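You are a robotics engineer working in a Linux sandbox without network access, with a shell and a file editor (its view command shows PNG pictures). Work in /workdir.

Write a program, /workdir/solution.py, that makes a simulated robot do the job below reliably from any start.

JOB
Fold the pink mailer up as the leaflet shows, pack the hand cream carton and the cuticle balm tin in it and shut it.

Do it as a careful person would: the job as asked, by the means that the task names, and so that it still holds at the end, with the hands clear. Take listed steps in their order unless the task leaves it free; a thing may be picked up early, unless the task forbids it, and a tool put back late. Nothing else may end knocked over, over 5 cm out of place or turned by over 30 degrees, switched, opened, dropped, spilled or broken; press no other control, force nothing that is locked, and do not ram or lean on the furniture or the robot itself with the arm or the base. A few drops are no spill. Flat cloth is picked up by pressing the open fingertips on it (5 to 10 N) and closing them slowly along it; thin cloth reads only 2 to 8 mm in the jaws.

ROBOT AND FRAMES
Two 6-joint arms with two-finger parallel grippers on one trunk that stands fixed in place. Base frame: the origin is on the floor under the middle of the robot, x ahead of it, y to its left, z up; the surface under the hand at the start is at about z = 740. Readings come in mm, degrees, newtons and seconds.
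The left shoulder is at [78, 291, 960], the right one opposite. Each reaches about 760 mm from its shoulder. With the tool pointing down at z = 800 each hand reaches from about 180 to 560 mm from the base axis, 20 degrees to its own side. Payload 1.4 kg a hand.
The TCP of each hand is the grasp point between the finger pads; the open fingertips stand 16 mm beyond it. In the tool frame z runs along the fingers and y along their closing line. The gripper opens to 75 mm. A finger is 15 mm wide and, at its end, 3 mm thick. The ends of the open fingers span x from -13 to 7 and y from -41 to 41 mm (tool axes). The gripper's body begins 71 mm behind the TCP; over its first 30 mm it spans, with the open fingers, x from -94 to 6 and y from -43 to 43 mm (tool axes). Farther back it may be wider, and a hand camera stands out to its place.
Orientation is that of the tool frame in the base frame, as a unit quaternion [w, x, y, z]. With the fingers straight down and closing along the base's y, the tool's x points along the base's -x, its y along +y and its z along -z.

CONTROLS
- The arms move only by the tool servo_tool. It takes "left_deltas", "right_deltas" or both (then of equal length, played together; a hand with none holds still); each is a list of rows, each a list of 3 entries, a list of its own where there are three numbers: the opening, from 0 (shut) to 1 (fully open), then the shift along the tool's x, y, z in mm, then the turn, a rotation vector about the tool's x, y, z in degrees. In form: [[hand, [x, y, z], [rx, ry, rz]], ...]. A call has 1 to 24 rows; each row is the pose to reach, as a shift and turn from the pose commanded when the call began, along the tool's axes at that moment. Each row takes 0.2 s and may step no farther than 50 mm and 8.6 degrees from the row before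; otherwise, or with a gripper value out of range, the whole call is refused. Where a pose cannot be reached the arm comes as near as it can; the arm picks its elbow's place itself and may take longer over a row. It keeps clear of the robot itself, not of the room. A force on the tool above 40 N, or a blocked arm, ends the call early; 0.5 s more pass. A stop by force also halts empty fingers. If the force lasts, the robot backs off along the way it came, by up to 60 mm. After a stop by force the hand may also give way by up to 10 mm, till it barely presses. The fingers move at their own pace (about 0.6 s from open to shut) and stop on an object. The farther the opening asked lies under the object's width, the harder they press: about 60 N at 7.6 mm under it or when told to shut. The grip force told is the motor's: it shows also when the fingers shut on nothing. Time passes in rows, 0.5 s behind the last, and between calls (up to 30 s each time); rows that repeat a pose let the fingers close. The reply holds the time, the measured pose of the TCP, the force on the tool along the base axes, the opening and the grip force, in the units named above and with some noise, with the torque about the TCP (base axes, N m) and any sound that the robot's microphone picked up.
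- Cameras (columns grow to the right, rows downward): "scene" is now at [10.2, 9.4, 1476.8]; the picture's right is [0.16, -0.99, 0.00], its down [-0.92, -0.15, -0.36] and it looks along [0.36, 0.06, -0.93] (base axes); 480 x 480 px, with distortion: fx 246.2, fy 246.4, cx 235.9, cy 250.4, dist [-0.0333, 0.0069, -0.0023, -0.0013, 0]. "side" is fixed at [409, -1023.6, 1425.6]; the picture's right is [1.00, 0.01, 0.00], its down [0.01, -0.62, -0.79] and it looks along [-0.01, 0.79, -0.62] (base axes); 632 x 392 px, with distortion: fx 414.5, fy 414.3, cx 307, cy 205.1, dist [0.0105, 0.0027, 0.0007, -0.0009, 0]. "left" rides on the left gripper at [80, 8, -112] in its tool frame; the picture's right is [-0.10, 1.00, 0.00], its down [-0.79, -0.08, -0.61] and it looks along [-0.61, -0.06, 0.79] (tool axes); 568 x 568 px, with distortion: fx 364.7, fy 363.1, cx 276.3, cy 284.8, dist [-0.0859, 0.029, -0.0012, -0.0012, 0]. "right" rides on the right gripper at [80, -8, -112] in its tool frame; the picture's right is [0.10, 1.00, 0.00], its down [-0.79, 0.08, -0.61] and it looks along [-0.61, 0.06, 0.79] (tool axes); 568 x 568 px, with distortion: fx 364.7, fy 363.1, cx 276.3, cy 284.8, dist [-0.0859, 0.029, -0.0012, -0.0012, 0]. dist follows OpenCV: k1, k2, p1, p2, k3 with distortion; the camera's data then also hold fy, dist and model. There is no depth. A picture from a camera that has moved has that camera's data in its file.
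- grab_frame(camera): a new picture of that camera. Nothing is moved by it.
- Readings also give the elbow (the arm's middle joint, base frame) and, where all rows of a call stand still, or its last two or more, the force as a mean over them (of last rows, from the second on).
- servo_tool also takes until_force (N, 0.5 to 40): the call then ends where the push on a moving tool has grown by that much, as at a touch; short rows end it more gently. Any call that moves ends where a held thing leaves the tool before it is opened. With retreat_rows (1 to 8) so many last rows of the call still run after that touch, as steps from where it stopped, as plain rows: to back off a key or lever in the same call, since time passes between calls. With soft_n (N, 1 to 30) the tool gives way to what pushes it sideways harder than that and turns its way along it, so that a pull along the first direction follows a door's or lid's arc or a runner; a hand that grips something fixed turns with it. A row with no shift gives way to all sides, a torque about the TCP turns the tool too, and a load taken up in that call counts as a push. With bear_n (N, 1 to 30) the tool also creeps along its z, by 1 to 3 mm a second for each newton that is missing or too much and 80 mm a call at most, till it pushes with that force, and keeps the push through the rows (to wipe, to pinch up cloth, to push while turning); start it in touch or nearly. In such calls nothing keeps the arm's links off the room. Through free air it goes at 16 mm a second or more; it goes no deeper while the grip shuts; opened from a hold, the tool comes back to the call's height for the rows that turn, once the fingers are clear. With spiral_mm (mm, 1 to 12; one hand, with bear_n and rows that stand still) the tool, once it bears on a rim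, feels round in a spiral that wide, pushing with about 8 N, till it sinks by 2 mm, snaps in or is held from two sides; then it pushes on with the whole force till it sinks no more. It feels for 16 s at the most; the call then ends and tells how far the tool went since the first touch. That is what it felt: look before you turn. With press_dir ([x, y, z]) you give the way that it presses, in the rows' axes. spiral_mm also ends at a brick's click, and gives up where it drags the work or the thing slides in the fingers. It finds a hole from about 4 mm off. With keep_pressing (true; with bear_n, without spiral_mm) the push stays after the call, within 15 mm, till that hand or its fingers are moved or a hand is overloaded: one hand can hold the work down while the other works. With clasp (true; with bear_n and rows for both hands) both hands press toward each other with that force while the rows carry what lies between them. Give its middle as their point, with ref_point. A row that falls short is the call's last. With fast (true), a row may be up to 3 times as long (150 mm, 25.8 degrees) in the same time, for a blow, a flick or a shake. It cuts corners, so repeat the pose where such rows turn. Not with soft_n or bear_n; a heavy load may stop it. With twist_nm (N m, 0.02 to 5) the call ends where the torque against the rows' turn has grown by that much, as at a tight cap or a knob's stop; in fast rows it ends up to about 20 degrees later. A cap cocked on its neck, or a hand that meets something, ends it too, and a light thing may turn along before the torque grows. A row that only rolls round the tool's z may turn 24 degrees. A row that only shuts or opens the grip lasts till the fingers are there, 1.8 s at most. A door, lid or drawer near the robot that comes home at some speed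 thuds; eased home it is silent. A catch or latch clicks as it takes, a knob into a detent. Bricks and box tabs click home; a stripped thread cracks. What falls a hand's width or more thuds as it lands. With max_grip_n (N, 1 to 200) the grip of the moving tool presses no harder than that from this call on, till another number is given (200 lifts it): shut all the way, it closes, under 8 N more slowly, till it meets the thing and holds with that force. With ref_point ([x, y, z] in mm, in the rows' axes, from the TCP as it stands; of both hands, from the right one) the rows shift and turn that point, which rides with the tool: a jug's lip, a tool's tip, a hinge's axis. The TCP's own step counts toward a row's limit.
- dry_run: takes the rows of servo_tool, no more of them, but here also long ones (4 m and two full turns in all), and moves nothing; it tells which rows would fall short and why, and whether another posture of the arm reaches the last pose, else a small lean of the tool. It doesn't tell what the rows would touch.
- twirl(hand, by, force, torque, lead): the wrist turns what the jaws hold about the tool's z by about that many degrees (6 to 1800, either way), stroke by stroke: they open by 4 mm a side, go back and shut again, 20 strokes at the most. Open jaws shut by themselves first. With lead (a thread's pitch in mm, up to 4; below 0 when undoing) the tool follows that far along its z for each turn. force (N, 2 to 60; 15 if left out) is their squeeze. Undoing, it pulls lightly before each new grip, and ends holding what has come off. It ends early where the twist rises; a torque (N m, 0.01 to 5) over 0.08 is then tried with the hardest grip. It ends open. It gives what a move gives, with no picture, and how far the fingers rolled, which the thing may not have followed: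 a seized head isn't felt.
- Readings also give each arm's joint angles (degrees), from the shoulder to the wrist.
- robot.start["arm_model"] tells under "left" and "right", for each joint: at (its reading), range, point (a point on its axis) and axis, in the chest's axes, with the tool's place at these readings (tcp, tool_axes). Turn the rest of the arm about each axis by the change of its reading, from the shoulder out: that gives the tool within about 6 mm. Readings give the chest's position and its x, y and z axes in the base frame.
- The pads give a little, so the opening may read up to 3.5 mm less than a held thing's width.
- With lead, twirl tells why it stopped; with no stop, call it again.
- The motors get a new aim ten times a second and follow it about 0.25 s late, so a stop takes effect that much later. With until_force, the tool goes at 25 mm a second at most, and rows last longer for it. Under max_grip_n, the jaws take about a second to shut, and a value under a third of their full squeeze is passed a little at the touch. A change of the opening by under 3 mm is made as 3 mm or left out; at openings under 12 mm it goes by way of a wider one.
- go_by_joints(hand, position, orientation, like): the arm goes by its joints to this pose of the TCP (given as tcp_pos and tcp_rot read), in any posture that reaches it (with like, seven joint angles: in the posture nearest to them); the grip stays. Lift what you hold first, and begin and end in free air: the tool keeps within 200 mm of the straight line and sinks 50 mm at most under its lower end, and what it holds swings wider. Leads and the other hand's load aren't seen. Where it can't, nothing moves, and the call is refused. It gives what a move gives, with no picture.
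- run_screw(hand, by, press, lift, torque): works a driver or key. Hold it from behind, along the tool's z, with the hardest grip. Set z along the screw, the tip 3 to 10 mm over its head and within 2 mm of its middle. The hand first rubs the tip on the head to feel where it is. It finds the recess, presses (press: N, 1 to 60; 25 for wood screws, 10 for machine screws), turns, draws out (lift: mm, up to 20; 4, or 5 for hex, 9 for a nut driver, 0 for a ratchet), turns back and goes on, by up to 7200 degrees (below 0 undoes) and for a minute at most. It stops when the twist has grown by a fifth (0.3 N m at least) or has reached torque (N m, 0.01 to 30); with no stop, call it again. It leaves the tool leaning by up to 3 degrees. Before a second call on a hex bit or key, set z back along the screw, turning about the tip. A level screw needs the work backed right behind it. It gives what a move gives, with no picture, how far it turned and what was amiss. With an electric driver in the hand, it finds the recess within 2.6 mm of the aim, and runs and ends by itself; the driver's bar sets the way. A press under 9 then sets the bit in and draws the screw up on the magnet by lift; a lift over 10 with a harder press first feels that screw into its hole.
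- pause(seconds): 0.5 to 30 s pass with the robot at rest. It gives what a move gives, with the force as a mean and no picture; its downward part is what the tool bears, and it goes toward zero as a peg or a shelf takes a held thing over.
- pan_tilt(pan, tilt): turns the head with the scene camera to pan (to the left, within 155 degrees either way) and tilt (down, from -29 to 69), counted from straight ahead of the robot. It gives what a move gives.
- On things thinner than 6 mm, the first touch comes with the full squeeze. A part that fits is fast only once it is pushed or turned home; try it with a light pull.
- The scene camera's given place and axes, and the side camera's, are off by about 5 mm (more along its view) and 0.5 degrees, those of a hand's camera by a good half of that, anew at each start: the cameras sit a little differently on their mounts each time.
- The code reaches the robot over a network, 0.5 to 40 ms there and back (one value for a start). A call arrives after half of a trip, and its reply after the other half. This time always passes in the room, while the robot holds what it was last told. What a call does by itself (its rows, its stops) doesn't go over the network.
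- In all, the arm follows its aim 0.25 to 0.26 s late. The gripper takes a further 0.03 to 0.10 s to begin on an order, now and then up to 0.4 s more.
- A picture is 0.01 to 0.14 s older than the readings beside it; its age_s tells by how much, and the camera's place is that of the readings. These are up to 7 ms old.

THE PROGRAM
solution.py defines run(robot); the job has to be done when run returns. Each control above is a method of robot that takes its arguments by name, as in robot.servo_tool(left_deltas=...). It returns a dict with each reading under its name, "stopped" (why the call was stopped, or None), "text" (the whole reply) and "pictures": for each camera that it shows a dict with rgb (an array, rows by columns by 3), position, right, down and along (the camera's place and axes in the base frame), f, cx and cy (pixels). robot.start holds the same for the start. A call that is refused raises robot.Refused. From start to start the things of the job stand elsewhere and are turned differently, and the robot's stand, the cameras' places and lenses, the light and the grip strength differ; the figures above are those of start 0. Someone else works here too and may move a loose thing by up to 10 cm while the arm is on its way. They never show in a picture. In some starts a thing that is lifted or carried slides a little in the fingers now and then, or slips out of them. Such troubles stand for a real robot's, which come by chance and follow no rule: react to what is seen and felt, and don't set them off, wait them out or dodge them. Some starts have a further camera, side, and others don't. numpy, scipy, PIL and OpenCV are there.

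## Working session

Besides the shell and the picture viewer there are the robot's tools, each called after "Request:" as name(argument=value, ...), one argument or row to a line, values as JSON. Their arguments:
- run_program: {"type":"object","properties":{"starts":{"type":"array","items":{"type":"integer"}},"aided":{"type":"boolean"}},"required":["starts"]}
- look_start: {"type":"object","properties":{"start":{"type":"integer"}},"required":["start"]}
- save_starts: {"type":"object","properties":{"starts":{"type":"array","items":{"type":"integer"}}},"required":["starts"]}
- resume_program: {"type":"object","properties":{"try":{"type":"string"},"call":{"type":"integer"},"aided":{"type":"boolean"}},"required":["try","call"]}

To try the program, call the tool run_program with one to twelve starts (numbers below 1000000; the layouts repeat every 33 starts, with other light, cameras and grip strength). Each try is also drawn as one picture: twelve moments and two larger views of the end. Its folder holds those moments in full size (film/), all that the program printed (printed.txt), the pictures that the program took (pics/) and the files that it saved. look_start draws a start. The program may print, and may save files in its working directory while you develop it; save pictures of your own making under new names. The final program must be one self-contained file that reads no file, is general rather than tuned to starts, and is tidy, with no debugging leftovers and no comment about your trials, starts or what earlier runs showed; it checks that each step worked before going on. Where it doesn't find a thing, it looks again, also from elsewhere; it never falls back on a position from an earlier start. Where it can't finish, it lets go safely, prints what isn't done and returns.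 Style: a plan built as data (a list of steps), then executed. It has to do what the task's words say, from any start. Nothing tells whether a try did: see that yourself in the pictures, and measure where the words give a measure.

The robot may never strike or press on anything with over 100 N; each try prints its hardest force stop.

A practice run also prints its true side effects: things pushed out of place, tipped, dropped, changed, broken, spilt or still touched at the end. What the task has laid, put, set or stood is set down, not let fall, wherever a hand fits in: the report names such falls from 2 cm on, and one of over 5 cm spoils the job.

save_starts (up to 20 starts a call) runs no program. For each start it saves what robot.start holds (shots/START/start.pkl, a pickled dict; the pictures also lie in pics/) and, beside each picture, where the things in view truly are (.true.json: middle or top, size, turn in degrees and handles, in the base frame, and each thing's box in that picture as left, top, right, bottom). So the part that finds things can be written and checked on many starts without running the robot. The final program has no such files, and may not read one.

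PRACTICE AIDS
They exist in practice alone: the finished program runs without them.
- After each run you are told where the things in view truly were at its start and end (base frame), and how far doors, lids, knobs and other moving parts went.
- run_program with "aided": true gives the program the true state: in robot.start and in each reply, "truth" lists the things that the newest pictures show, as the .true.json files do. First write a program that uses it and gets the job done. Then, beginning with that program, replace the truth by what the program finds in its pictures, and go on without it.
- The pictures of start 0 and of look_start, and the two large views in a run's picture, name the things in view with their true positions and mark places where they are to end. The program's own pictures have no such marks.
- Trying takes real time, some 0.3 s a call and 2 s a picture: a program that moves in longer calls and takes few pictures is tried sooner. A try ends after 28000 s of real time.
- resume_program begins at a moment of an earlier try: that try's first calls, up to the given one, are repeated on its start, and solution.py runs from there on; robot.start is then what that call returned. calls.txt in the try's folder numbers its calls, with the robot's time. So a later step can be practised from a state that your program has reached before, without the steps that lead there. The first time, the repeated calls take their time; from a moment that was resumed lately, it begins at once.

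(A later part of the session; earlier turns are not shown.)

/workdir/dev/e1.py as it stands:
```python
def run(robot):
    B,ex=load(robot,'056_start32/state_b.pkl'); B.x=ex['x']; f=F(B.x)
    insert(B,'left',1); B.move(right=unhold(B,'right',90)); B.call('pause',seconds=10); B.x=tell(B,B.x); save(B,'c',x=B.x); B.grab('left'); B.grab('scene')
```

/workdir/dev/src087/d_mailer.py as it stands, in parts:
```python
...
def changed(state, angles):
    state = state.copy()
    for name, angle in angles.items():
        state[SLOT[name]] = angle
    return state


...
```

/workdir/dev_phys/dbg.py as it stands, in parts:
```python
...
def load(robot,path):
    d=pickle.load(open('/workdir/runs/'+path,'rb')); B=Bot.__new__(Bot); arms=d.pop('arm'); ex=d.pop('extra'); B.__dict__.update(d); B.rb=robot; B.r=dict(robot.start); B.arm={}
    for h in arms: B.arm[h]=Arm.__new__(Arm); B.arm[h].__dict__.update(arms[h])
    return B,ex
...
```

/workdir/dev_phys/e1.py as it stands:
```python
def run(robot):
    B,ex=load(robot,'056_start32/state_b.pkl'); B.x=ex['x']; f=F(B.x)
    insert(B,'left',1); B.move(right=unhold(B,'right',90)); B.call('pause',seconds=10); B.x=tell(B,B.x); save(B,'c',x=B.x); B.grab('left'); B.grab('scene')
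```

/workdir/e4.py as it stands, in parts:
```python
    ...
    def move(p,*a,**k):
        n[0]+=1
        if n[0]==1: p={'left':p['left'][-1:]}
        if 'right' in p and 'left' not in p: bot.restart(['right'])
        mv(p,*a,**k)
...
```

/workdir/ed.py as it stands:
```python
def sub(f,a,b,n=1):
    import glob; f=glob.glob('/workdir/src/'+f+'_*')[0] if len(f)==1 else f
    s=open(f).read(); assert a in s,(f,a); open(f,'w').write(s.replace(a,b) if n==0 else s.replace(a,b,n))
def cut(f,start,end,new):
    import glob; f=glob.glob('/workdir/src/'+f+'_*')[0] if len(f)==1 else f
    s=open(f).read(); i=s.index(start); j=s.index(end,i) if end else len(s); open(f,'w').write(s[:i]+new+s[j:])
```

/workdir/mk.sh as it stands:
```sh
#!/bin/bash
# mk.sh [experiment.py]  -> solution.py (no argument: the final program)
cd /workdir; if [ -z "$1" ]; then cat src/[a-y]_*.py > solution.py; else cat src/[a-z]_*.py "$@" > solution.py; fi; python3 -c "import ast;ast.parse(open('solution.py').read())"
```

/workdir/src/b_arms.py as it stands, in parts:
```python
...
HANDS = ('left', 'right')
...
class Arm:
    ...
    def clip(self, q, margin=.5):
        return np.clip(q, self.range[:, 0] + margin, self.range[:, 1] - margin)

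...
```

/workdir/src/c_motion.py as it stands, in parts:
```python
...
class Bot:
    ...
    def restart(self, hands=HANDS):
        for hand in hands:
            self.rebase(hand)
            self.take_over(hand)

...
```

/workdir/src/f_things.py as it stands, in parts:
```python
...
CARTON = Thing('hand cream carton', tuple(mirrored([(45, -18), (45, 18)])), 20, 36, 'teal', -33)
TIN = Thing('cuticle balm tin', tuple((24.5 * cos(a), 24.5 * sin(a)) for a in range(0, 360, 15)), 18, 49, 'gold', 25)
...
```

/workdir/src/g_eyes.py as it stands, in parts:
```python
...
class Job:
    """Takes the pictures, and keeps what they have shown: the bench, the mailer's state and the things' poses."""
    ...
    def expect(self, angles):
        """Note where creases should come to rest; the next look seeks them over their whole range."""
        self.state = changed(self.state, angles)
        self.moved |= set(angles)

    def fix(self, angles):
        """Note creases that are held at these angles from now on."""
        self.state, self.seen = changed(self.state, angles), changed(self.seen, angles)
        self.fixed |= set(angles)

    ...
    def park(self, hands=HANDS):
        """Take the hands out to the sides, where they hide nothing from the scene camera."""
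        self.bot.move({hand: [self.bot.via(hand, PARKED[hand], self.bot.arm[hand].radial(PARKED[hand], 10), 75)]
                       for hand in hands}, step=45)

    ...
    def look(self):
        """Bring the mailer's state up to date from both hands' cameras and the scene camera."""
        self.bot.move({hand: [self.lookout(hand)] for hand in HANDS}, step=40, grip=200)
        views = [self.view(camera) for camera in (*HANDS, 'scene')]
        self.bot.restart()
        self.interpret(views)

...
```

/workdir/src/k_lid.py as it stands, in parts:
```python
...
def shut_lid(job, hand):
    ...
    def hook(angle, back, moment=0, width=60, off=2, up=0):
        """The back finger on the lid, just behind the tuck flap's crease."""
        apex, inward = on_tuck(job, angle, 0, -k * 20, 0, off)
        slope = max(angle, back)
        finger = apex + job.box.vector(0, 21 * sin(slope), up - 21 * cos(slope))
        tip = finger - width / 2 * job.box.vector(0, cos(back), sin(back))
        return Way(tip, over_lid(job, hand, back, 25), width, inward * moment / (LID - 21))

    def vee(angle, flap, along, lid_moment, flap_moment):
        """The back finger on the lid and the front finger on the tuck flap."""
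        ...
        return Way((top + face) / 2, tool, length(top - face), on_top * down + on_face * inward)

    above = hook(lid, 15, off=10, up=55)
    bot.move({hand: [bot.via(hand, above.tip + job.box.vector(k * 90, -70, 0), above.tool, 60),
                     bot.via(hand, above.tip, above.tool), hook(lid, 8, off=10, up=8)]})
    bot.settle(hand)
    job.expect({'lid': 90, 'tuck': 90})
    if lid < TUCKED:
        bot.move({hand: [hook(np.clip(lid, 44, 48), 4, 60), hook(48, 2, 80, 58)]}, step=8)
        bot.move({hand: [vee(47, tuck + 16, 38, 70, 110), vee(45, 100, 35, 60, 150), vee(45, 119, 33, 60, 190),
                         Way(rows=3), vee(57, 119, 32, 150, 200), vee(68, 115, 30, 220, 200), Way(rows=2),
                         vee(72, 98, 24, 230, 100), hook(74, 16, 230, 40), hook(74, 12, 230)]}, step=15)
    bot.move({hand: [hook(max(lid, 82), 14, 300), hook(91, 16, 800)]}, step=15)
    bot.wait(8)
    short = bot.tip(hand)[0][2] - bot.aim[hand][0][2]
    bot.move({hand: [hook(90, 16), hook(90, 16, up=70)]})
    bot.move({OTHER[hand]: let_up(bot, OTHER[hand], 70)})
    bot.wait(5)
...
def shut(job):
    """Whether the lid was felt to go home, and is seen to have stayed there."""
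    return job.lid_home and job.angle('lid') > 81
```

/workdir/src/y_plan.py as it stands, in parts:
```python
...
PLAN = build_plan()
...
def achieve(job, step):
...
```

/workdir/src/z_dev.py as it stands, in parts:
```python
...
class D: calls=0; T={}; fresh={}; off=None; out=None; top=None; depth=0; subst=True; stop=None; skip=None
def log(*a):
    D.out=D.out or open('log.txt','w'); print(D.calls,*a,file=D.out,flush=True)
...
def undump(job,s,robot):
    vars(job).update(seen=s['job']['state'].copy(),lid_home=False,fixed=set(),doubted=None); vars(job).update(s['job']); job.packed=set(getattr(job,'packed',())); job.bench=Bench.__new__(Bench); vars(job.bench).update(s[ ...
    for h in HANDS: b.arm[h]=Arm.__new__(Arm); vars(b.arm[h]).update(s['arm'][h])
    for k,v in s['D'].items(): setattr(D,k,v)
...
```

```bash
cd /workdir && python3 - <<'P'
exec(open('ed.py').read())
sub('k',"""        bot.move({hand: [hook(np.clip(lid, 44, 48), 4, 60), hook(48, 2, 80, 58)]}, step=8)
        bot.move({hand: [vee(47, tuck + 16,""","""        first = max(lid, 48)        # the flap swings in over the front wall only while the lid is under 60 degrees
        bot.move({hand: [hook(max(lid, 44), 4, 60), hook(first, 2, 80, 58)]}, step=8)
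        bot.move({hand: [vee(first - 1, tuck + 16,""")
P
cat > e5.py <<'P'
D.subst=False
def run(robot):
    job=Job.__new__(Job); undump(job,pickle.load(gzip.open(glob.glob('/workdir/runs/088_start51/s0124*')[0])),robot); bot=job.bot; bot.readings.update(robot.start); D.job=job
    job.state=changed(np.r_[426.3,-2.4,271.8,np.full(16,90.)],{'lid':41,'tuck':60,'left wing':95,'right wing':95}); job.seen=job.state.copy()
    job.fix({f'{h} {n}':a for h in HANDS for n,a in (('top',86),('inner',94),('front ear',90),('back ear',90))}); job.packed={CARTON.name,TIN.name}
    job.expect({'lid':90,'tuck':90}); bot.restart(); bot.width={'left':75,'right':75}; job.look()
    D.cams=('scene',); D.traced={'turn the box':8}
    achieve(job,PLAN[-1]); log(shut(job)); job.park()
P
./mk.sh e5.py; cat src/j_pack.py
```

```text
# ============================================================================================================== packing

def tilted(direction, tilt):
    """The tool with its jaws across that direction and its tip leading along it."""
    return tool_axes(heading(direction) * sin(tilt) - UP * cos(tilt), -heading(direction))


def can_stand(arm, point, tool):
    """Whether the hand can come down on that point, and go up from it."""
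    postures = (arm.solve(point + z * UP + out * arm.outward(point), tool) for z, out in product((0, 45), (-5, 3)))
    return clear_of_plate(point, tool, 18) and all(q is not None and q[3] < 85 and abs(q[5]) < 112 for q in postures)


def hand_for(pose):
    return 'left' if pose[1] > 0 else 'right'


Grasp = namedtuple('Grasp', 'direction tilt short')     # short is how far before the thing's middle it is taken
Load = namedtuple('Load', 'hand thing tip tool')        # what a hand carries, and the pose in which it took it


def grasps(job, thing, tilts, shorts=(0,)):
    """The ways in which the nearer hand can take the thing."""
    pose = job.things[thing.name]
    arm, point = job.bot.arm[hand_for(pose)], frame_at(pose).origin
    outward = bearing(arm.outward(point))
    directions = (pose[2], pose[2] + 180) if thing is CARTON else outward + np.array([0, -45, 45, -90, 90])
    directions = sorted(directions, key=lambda direction: abs(wrap(direction - outward)))
    return (Grasp(direction, tilt, short) for short, tilt, direction in product(shorts, tilts, directions)
            if can_stand(arm, point - short * heading(direction), tilted(direction, tilt)))


def from_work(job, points):
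    """How far points lie from the way that the mailer's middle has yet to go."""
    way = np.r_[np.linspace(job.box.point(*MIDDLE)[:2], [job.depth, 0], 12), [[job.depth + 105, 0]]]
    return np.linalg.norm(np.asarray(points)[..., None, :2] - way, axis=-1).min(-1)


def in_box(job, thing):
    if thing.name not in job.things or not side_locked(job, 'left'):
        return False
    u, v, _ = job.box.local(frame_at(job.things[thing.name]).origin)
    return abs(u) < SIDE_WALL and abs(v) < WALL


def packed(job, thing):
    return thing.name in job.packed


def ready(job, thing):
    """Whether the thing is in the box, or lies out of the way where it can be taken as the box needs it."""
    return packed(job, thing) or in_box(job, thing) or (
        thing.name in job.things and from_work(job, job.things[thing.name]) > 325
        and any(grasps(job, thing, [PACK_TILT])))


def look_into_box(job, hand, thing):
    """The thing's pose on the box's floor, and how well the hand's camera sees it there from above."""
    box, k = job.box, SIDE[hand]
    job.bot.move({hand: [job.bot.via(hand, box.point(k * 10, -45, 135), box.tool([0, .15, -1], [k, 0, 0]), 75)]})
    return search_thing(job.refine(hand), job.bench, thing, job.state[:3], 75, CARD)


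def look_at(job, hand, thing, pose):
    """The thing's pose on the bench near this one, and how well the hand's camera sees it there from above."""
    arm, point = job.bot.arm[hand], np.r_[max(pose[0], 215), pose[1], TABLE]
    for roll, lean in product((0, 45, -45, 90, -90), (0, -15)):
        tool = arm.eased(point + 100 * UP, arm.radial(point, lean) @ turn(UP, roll))
        if all(arm.solve(point - far * tool[:, 2] - 8 * arm.outward(point), tool) is not None for far in (90, 130)):
            break
    job.bot.move({hand: [job.bot.via(hand, point - 110 * tool[:, 2], tool, 75)]})
    return search_thing(job.view(hand), job.bench, thing, pose, 120)


def sight_thing(job, hand, thing):
    """Take the thing's pose from close by."""
    inside, pose = in_box(job, thing), job.things.pop(thing.name)
    seen, score = look_into_box(job, hand, thing) if inside else look_at(job, hand, thing, pose)
    if score < .4:
        raise Trouble(f'the {thing.name} is not where it was seen')
    job.things[thing.name] = seen
    if length(seen[:2] - pose[:2]) > 22:
        raise Trouble(f'the {thing.name} lies elsewhere than it was seen')
    return seen


def seek_thing(job, thing):
    """Look for the thing with the scene camera, then in the box, then all over the bench with the hands' cameras."""
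    def sightings():
        job.park()
        yield search_bench(job.view('scene'), job.bench, thing)
        if side_locked(job, 'left'):
            yield look_into_box(job, 'left', thing)
        for hand in HANDS:
            for y, roll in product((480, 260), (0, 85, -85)):
                point = np.array([350, -SIDE[hand] * y, TABLE + 270])
                tool = job.bot.arm[hand].radial(point, 0) @ turn(UP, roll)
                job.bot.move({hand: [job.bot.via(hand, point, tool, 75)]})
                yield search_bench(job.view(hand), job.bench, thing)
            job.park([hand])

    pose = next((pose for pose, score in sightings() if score > .45), None)
    if pose is None:
        raise Trouble(f'the {thing.name} is not in sight')
    job.things[thing.name] = pose


def pick(job, thing, direction, tilt, short):
    """Feel for the ground beside the thing and take it by its sides; gives the hand and its height in the grip."""
    bot, hand = job.bot, hand_for(job.things[thing.name])
    pose = sight_thing(job, hand, thing)
    if thing is CARTON:
        direction += wrap(2 * (pose[2] - direction)) / 2
    point, tool = frame_at(pose).origin - short * heading(direction), tilted(direction, tilt)
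    bot.move({hand: [bot.via(hand, point + 115 * UP - 45 * heading(direction), tool, min(75, thing.width + 26)),
                     bot.via(hand, point + 78 * UP, tool)]})
    for z in (32, 16):
        bot.move({hand: [Way(point + z * UP, tool, rows=2)]})
        bot.settle(hand)
    bot.move({hand: [Way(point + 2 * UP, push=-2.5 * UP, rows=10), Way()]})
    touch = bot.tip(hand)[0][2] - TABLE
    bot.move({hand: [Way(point + (touch + 3) * UP, push=NO_PUSH), Way(width=0, rows=6)]}, grip=25)
    if not 15 < bot.opening(hand) < thing.width + 4:
        raise Trouble(f'the grip missed the {thing.name}')
    del job.things[thing.name]
    bot.carrying = Load(hand, thing, *bot.aim[hand])
    return hand, bot.tip(hand)[0][2] - TABLE - touch + 4


def set_down(bot, point, spare):
    """Lower the load till it stands, with the fingertips at that point, and let it go."""
    hand, thing = bot.carrying[:2]
    bot.move({hand: [Way(point + 12 * UP)]}, step=20)
    bot.settle(hand)
    bot.move({hand: [Way(point, push=-2 * UP, rows=3), Way()]})
    bot.carrying = None
    bot.move({hand: [Way(width=thing.width + spare, push=NO_PUSH, rows=3), Way(point + 32 * UP)]}, step=25)


def put_back(bot):
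    """Set the load down where it was taken."""
    hand, _, tip, tool = bot.carrying
    here = bot.tip(hand)[0]
    high = np.r_[here[:2], max(here[2], TABLE + 90)]
    bot.move({hand: [Way(high, push=NO_PUSH), Way(tip + 85 * UP, tool, free=True)]}, step=20)
    set_down(bot, tip, 8)


def waiting_place(job, thing, tilt):
    """A bare spot out of the way, and a direction, in which the thing can be set down and taken again."""
    hand = hand_for(job.things[thing.name])
    arm, points = job.bot.arm[hand], map_points()[::5, ::5].reshape(-1, 3)
    others = [pose[:2] for name, pose in job.things.items() if name != thing.name] + [np.zeros(2)]
    points = points[(job.bench.room(points) > 65) & (job.bench.gap(points) > 130) & (from_work(job, points) > 360)
                    & (np.linalg.norm(points[:, None, :2] - others, axis=2).min(1) > 140)]
    for point in sorted(points, key=lambda p: length(p[:2] - [390, -SIDE[hand] * 400]))[:30]:
        for direction in bearing(arm.outward(point)) + np.array([0, -45, 45, -90, 90]):
            if all(can_stand(arm, point, tilted(direction, t)) for t in (tilt, PACK_TILT)):
                return point, direction
    raise Trouble(f'there is no place for the {thing.name}')


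def reaching(arm, point):
    """The tool, tilted as the arm needs to bring the fingertips to a point far off or close to the robot."""
    tools = [tilted(bearing(arm.outward(point)), tilt) for tilt in (35, 45, 50, 55, 10, -20)]
    tools += [tilted(0, tilt) @ turn(UP, roll) for tilt in (-25, -35, -45) for roll in (0, 90, -90, 60, -60)]
    for tool in tools:
        if clear_of_plate(point, tool, 8) and all(
                arm.solve(point + z * UP + out * arm.outward(point), tool) is not None for z, out in ((0, 5), (30, 0))):
            return tool
    raise Trouble(f'{point.round()} is out of reach')


def slide_thing(job, thing):
    """Draw a thing that lies close to the robot, or far off, to where the arm can take it, under the fingertips."""
    bot, hand = job.bot, hand_for(job.things[thing.name])
    arm, lying = bot.arm[hand], frame_at(sight_thing(job, hand, thing))
    way = heading(0) if lying.origin[0] < 280 else -arm.outward(lying.origin)
    inner = np.abs(thing.outline).max(0) - 14
    spot = lying.point(*np.clip(50 * (way @ lying.axes)[:2], -inner, inner), thing.height + 4)
    spot[0] = max(spot[0], 178)
    tool, end = reaching(arm, spot), spot + 60 * way
    bot.move({hand: [bot.via(hand, spot + 60 * UP + 25 * way, tool, 0), Way(spot + 27 * UP, tool, rows=4)]})
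    del job.things[thing.name]
    bot.settle(hand)
    bot.move({hand: press(spot, tool, 5)[1:] + [Way(end, arm.eased(end, tool), push=3 * way - 5 * UP)]}, step=15)
    bot.move({hand: rise(bot, hand, 60)})


def turn_carton(job, thing):
    """Push one end of a carton that lies crosswise, so that it turns to point at the arm."""
    bot, hand = job.bot, hand_for(job.things[thing.name])
    arm, point = bot.arm[hand], frame_at(job.things[thing.name]).origin
    outward, tool = bearing(arm.outward(point)), reaching(arm, point + 48 * arm.outward(point) + 11 * UP)
    pose = sight_thing(job, hand, thing)
    askew = wrap(2 * (pose[2] - outward)) / 2
    pivot, last = frame_at(pose).origin - 40 * heading(outward + askew), askew - np.sign(askew) * 38
    path = [pivot + turn(UP, outward + angle) @ [72, np.sign(askew) * gap, 11]
            for angle, gap in ((askew, 45), (askew, 21), ((askew + last) / 2, 21), (last, 21), (last, 35))]
    bot.move({hand: [bot.via(hand, path[0] + 60 * UP, tool, 0), Way(path[0] + 30 * UP, tool), Way(path[0] + 4 * UP)]})
    del job.things[thing.name]
    bot.settle(hand)
    bot.move({hand: [Way(p) for p in path[1:]]
              + [Way(path[-1] + 40 * UP), bot.via(hand, point + 130 * UP, tool)]}, step=12)


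def put_aside(job, thing):
    """Move the thing out of the mailer's way, to where it can be taken later."""
    if thing.name not in job.things:
        return seek_thing(job, thing)
    grasp = next(grasps(job, thing, (20, 35, 5, 45, -10, -25, 50), (0, 28) if thing is CARTON else (0,)), None)
    if grasp is None:
        pose = job.things[thing.name]
        reach = job.bot.arm[hand_for(pose)].reach(frame_at(pose).origin)
        (turn_carton if thing is CARTON and 260 < reach < 630 else slide_thing)(job, thing)
        return seek_thing(job, thing)
    point, direction = waiting_place(job, thing, grasp.tilt)
    hand, z = pick(job, thing, *grasp)
    bot, tool, tip = job.bot, tilted(direction, grasp.tilt), point - grasp.short * heading(direction) + z * UP
    bot.move({hand: [Way(bot.aim[hand][0] + 15 * UP), Way(tip + 15 * UP, tool, free=True)]}, step=20)
    set_down(bot, tip, 20)
    pose, score = look_at(job, hand, thing, np.r_[point[:2], direction])
    if score > .4:
        job.things[thing.name] = pose


def pack(job, thing):
    """Take the thing over the wall and set it on the box's floor, clear of where the wings and the tuck flap go."""
    bot, box, along, inside = job.bot, job.box, job.state[2] + 90, in_box(job, thing)
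    hand, z = pick(job, thing, *(Grasp(along, PACK_TILT, 0) if inside else next(grasps(job, thing, [PACK_TILT]))))
    tip, tool = bot.aim[hand][0], tilted(along, PACK_TILT)
    if inside:
        bot.move({hand: [Way(tip + 12 * UP), Way(box.point(thing.u, 2, z + 15), tool)]}, step=15)
    else:
        bot.move({hand: [Way(tip + 35 * UP), Way(box.point(SIDE[hand] * 175, -60, z + 90), tool, free=True),
                         Way(box.point(thing.u, -60, z + 90))]})
        job.refine(hand)
        box = job.box
        bot.move({hand: [Way(box.point(thing.u, -30, z + 82)), Way(box.point(thing.u, 1, z + 75), rows=3)]})
        bot.settle(hand)
    set_down(bot, box.point(thing.u, 3, z + CARD), 8)
    bot.move({hand: [Way(box.point(thing.u, -5, 80)), Way(box.point(thing.u, -50, 120))]}, step=25)
    pose, score = look_into_box(job, hand, thing)
    if score > .4:
        u, v, _ = np.transpose([job.box.local(frame_at(pose).point(*corner, 0)) for corner in thing.outline])
        if np.abs(u).max() < 78 and v.min() > -50 and v.max() < 60:
            job.packed.add(thing.name)
        else:
            job.things[thing.name] = pose
```

Request:
resume_program(
  try="runs/087_start51",
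  call=693,
  aided=true,
)

```text
start 51: the program ran to its end; ended at 1344 s after 58 calls; force stops 0; side effects: none; picture: runs/098_start51/film.png
truly, at the start (base frame, mm): pink mailer middle [431.0, 67.0, 741.0], turned -81.0 degrees; hand cream carton middle [528.0, 360.0, 750.0], turned -150.0 degrees; pink mailer inside top [435.0, 68.0, 743.0], turned -81.0 degrees; cuticle balm tin middle [314.0, -233.0, 749.0], turned -30.0 degrees; pink mailer right front ear middle [364.0, -60.0, 741.0], turned to -0.0 degrees (shut 90.0, open 0.0); pink mailer front wall middle [345.0, 53.0, 741.0], turned to 0.0 degrees (shut 90.0, open 0.0); pink mailer right outer wall middle [451.0, -56.0, 741.0], turned to -0.0 degrees (shut 90.0, open 0.0); pink mailer right wall top middle [456.0, -91.0, 741.0], turned to 0.0 degrees (shut 90.0, open 0.0); pink mailer right inner wall middle [462.0, -125.0, 741.0], turned to 0.0 degrees (shut 90.0, open 0.0); pink mailer left front ear middle [328.0, 167.0, 741.0], turned to -0.0 degrees (shut 90.0, open 0.0); pink mailer right back ear middle [535.0, -33.0, 741.0], turned to 0.0 degrees (shut 90.0, open 0.0); pink mailer left inner wall middle [401.0, 259.0, 741.0], turned to 0.0 degrees (shut 90.0, open 0.0); pink mailer back wall middle [518.0, 81.0, 741.0], turned to -0.0 degrees (shut 90.0, open 0.0); pink mailer left outer wall middle [412.0, 190.0, 741.0], turned to -0.0 degrees (shut 90.0, open 0.0); pink mailer left wall top middle [406.0, 225.0, 741.0], turned to 0.0 degrees (shut 90.0, open 0.0)
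truly, at the end (base frame, mm): pink mailer middle [430.0, -4.0, 741.0], turned -90.0 degrees
truly, parts that move: pink mailer right front ear turns from 90 (shut) to 0 (open) degrees: -0 at the start, -0 to 90 on the way, 89.5 at the end; pink mailer front wall turns from 90 (shut) to 0 (open) degrees: 0 at the start, 0 to 90.9 on the way, 89.4 at the end; pink mailer right outer wall turns from 90 (shut) to 0 (open) degrees: -0 at the start, -0 to 90.4 on the way, 89.6 at the end; pink mailer right wall top turns from 90 (shut) to 0 (open) degrees: 0 at the start, 0 to 92 on the way, 90.8 at the end; pink mailer right inner wall turns from 90 (shut) to 0 (open) degrees: 0 at the start, 0 to 88.9 on the way, 88.5 at the end; pink mailer left front ear turns from 90 (shut) to 0 (open) degrees: -0 at the start, -0 to 90 on the way, 89.5 at the end; pink mailer right back ear turns from 90 (shut) to 0 (open) degrees: 0 at the start, 0 to 90 on the way, 89.5 at the end; pink mailer left inner wall turns from 90 (shut) to 0 (open) degrees: 0 at the start, 0 to 87.4 on the way, 87.4 at the end
```

```bash
cd /workdir && d=$(ls -d runs/* | tail -1); sed -E 's/(LFE|LBE|LO|LT|LI|RFE|RBE|RO|RT|RI|front|LW|RW)[=~][0-9]+(\([-+0-9]+\))? ?//g; s/ d\[[^]]*\]//g; s/ +/ /g' $d/log.txt
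```

```text
132 look 1.5s [461.2 4. 252.8] err[-0.3 -0.6 0.5] back~91 lid=32 tuck=56 
132 STEP turn the box to face the robot t=1268
134 > [461.2 4. 252.8] lid=32 tuck=56 | l[-164 -82 182] w75 r[209 -20 162] w75
136 > [461.2 4. 252.8] lid=32 tuck=56 | l[-147 -2 130] w75 r[150 2 128] w75
137 refine left [ 0.1 -0.7 0. ] err [-0.2 -1.3 0.5]
139 > [461.2 4. 252.8] back=89 | l[-102 -1 39] w0 r[106 -1 36] w0
141 > [461.2 3. 253.8] back=90 | l[-93 -2 37] w0 r[94 -1 41] w0
143 > [431.3 0.6 267.8] back=90 | l[-94 -2 37] w0 r[95 -0 39] w0
145 > [427.3 -0.4 270.8] lid=33 | l[-128 -0 50] w0 r[126 -3 50] w0
147 > [427.3 -0.4 270.8] lid=33 tuck=56 | l[-153 0 128] w0 r[153 -4 130] w0
149 > [427.3 -0.4 270.8] lid=33 tuck=56 | l[-201 -47 174] w46 r[201 -50 174] w46
151 > [427.3 -0.4 270.8] lid=33 tuck=56 |
156 look 0.8s [427.3 -0.4 270.8] err[-1.5 0.6 -0.3] back=90 lid=33 tuck=56 
156 STEP shut the lid t=1289
158 refine right [1. 0.4 0.1] err [-0.5 1.1 -0.3]
181 look 1.5s [427.3 1.6 270.8] err[-0.7 -0.6 -0.4] back=91 lid=92(-6) tuck=88 
181 True
```

```bash
cd /workdir && ./mk.sh e1.py && wc solution.py && wc src/*.py && cat mk.sh && cat e1.py && cat lg.sh
```

```text
  2166  13920 113345 solution.py
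   108    333   2547 src/a_geometry.py
   163   1238   8743 src/b_arms.py
   187   1171  10279 src/c_motion.py
   104    693   5113 src/d_mailer.py
   232   1700  12783 src/e_vision.py
    67    511   4156 src/f_things.py
   182   1076   9475 src/g_eyes.py
   213   1428  11333 src/h_blank.py
   259   1707  13073 src/i_tray.py
   251   1661  12852 src/j_pack.py
   149   1114   8385 src/k_lid.py
   116    632   5317 src/y_plan.py
   134    655   9275 src/z_dev.py
  2165  13919 113331 total
#!/bin/bash
# mk.sh [experiment.py]  -> solution.py (no argument: the final program)
cd /workdir; if [ -z "$1" ]; then cat src/[a-y]_*.py > solution.py; else cat src/[a-z]_*.py "$@" > solution.py; fi; python3 -c "import ast;ast.parse(open('solution.py').read())"
D.subst=False
#!/bin/bash
# lg.sh RUN[_startS] [from-pattern] [to-pattern] : compact logs
for d in $(ls -d runs/$1 runs/$1_start* 2>/dev/null); do echo "== $d"; python3 - $d/log.txt "${2:-STEP}" "${3:-XXXX}" <<'P'
import sys,re
on=False; out=''; last={}
def brief(m):
    n,v,e=m.group(1),int(m.group(3)),m.group(4)
    if n in last and abs(last[n]-v)<4 and (not e or abs(int(e[1:-1]))<6): return ''
    last[n]=v; return m.group(0)
for l in open(sys.argv[1]):
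    l=l.rstrip(); on=on or re.search(sys.argv[2],l)
    if not on: continue
    if re.search(sys.argv[3],l): break
    if 'refine' in l:
        m=re.search(r'err \[(.*)\]',l)
        if m and max(abs(float(x)) for x in m.group(1).split())<3.5: continue
    if '  thing ' in l:
        m=re.search(r'thing (.*) \[.*\] (\S+) err \[(.*)\]',l)
        if m: e=[float(x) for x in m.group(3).split()]; l=f'{m.group(1)[-3:]}{m.group(2)}/{(e[0]**2+e[1]**2)**.5:.0f}'
    if '  !! ' in l: l=re.sub(r'\(the readings are.*|; the commanded pose.*|approached as far as the arm can: |the force on the tool passed its limit at |stopped in ','',l)
    if 'PRINT' in l:
        if 'stopped in row' in l: continue
        l=l[:130]
    if 'STEP' in l: out+='\n'+re.sub(r'\b(the|STEP|and) | t=\d+','',l)+':'
    elif ' look ' in l:
        l=re.sub(r' (\w+)([=~])(-?\d+)(\([-+]\d+\))?',brief,l); m=re.search(r' err\[(.*?)\]',l)
        if m and max(abs(float(x)) for x in m.group(1).split())<2.5: l=l.replace(m.group(0),'')
        l=re.sub(r'\[([^\]]*)\]',lambda m:'['+' '.join(f'{float(x):.0f}' for x in m.group(1).split())+']',l)
        out+=re.sub(r'\s+',' ',re.sub(r'^\d+\s+look \S+s',' ',l))
    else: out+=('\n' if '>' in l else ' ')+re.sub(r'\s+',' ',l)[:220].replace('[ ','[')
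print(out)
P
done
```

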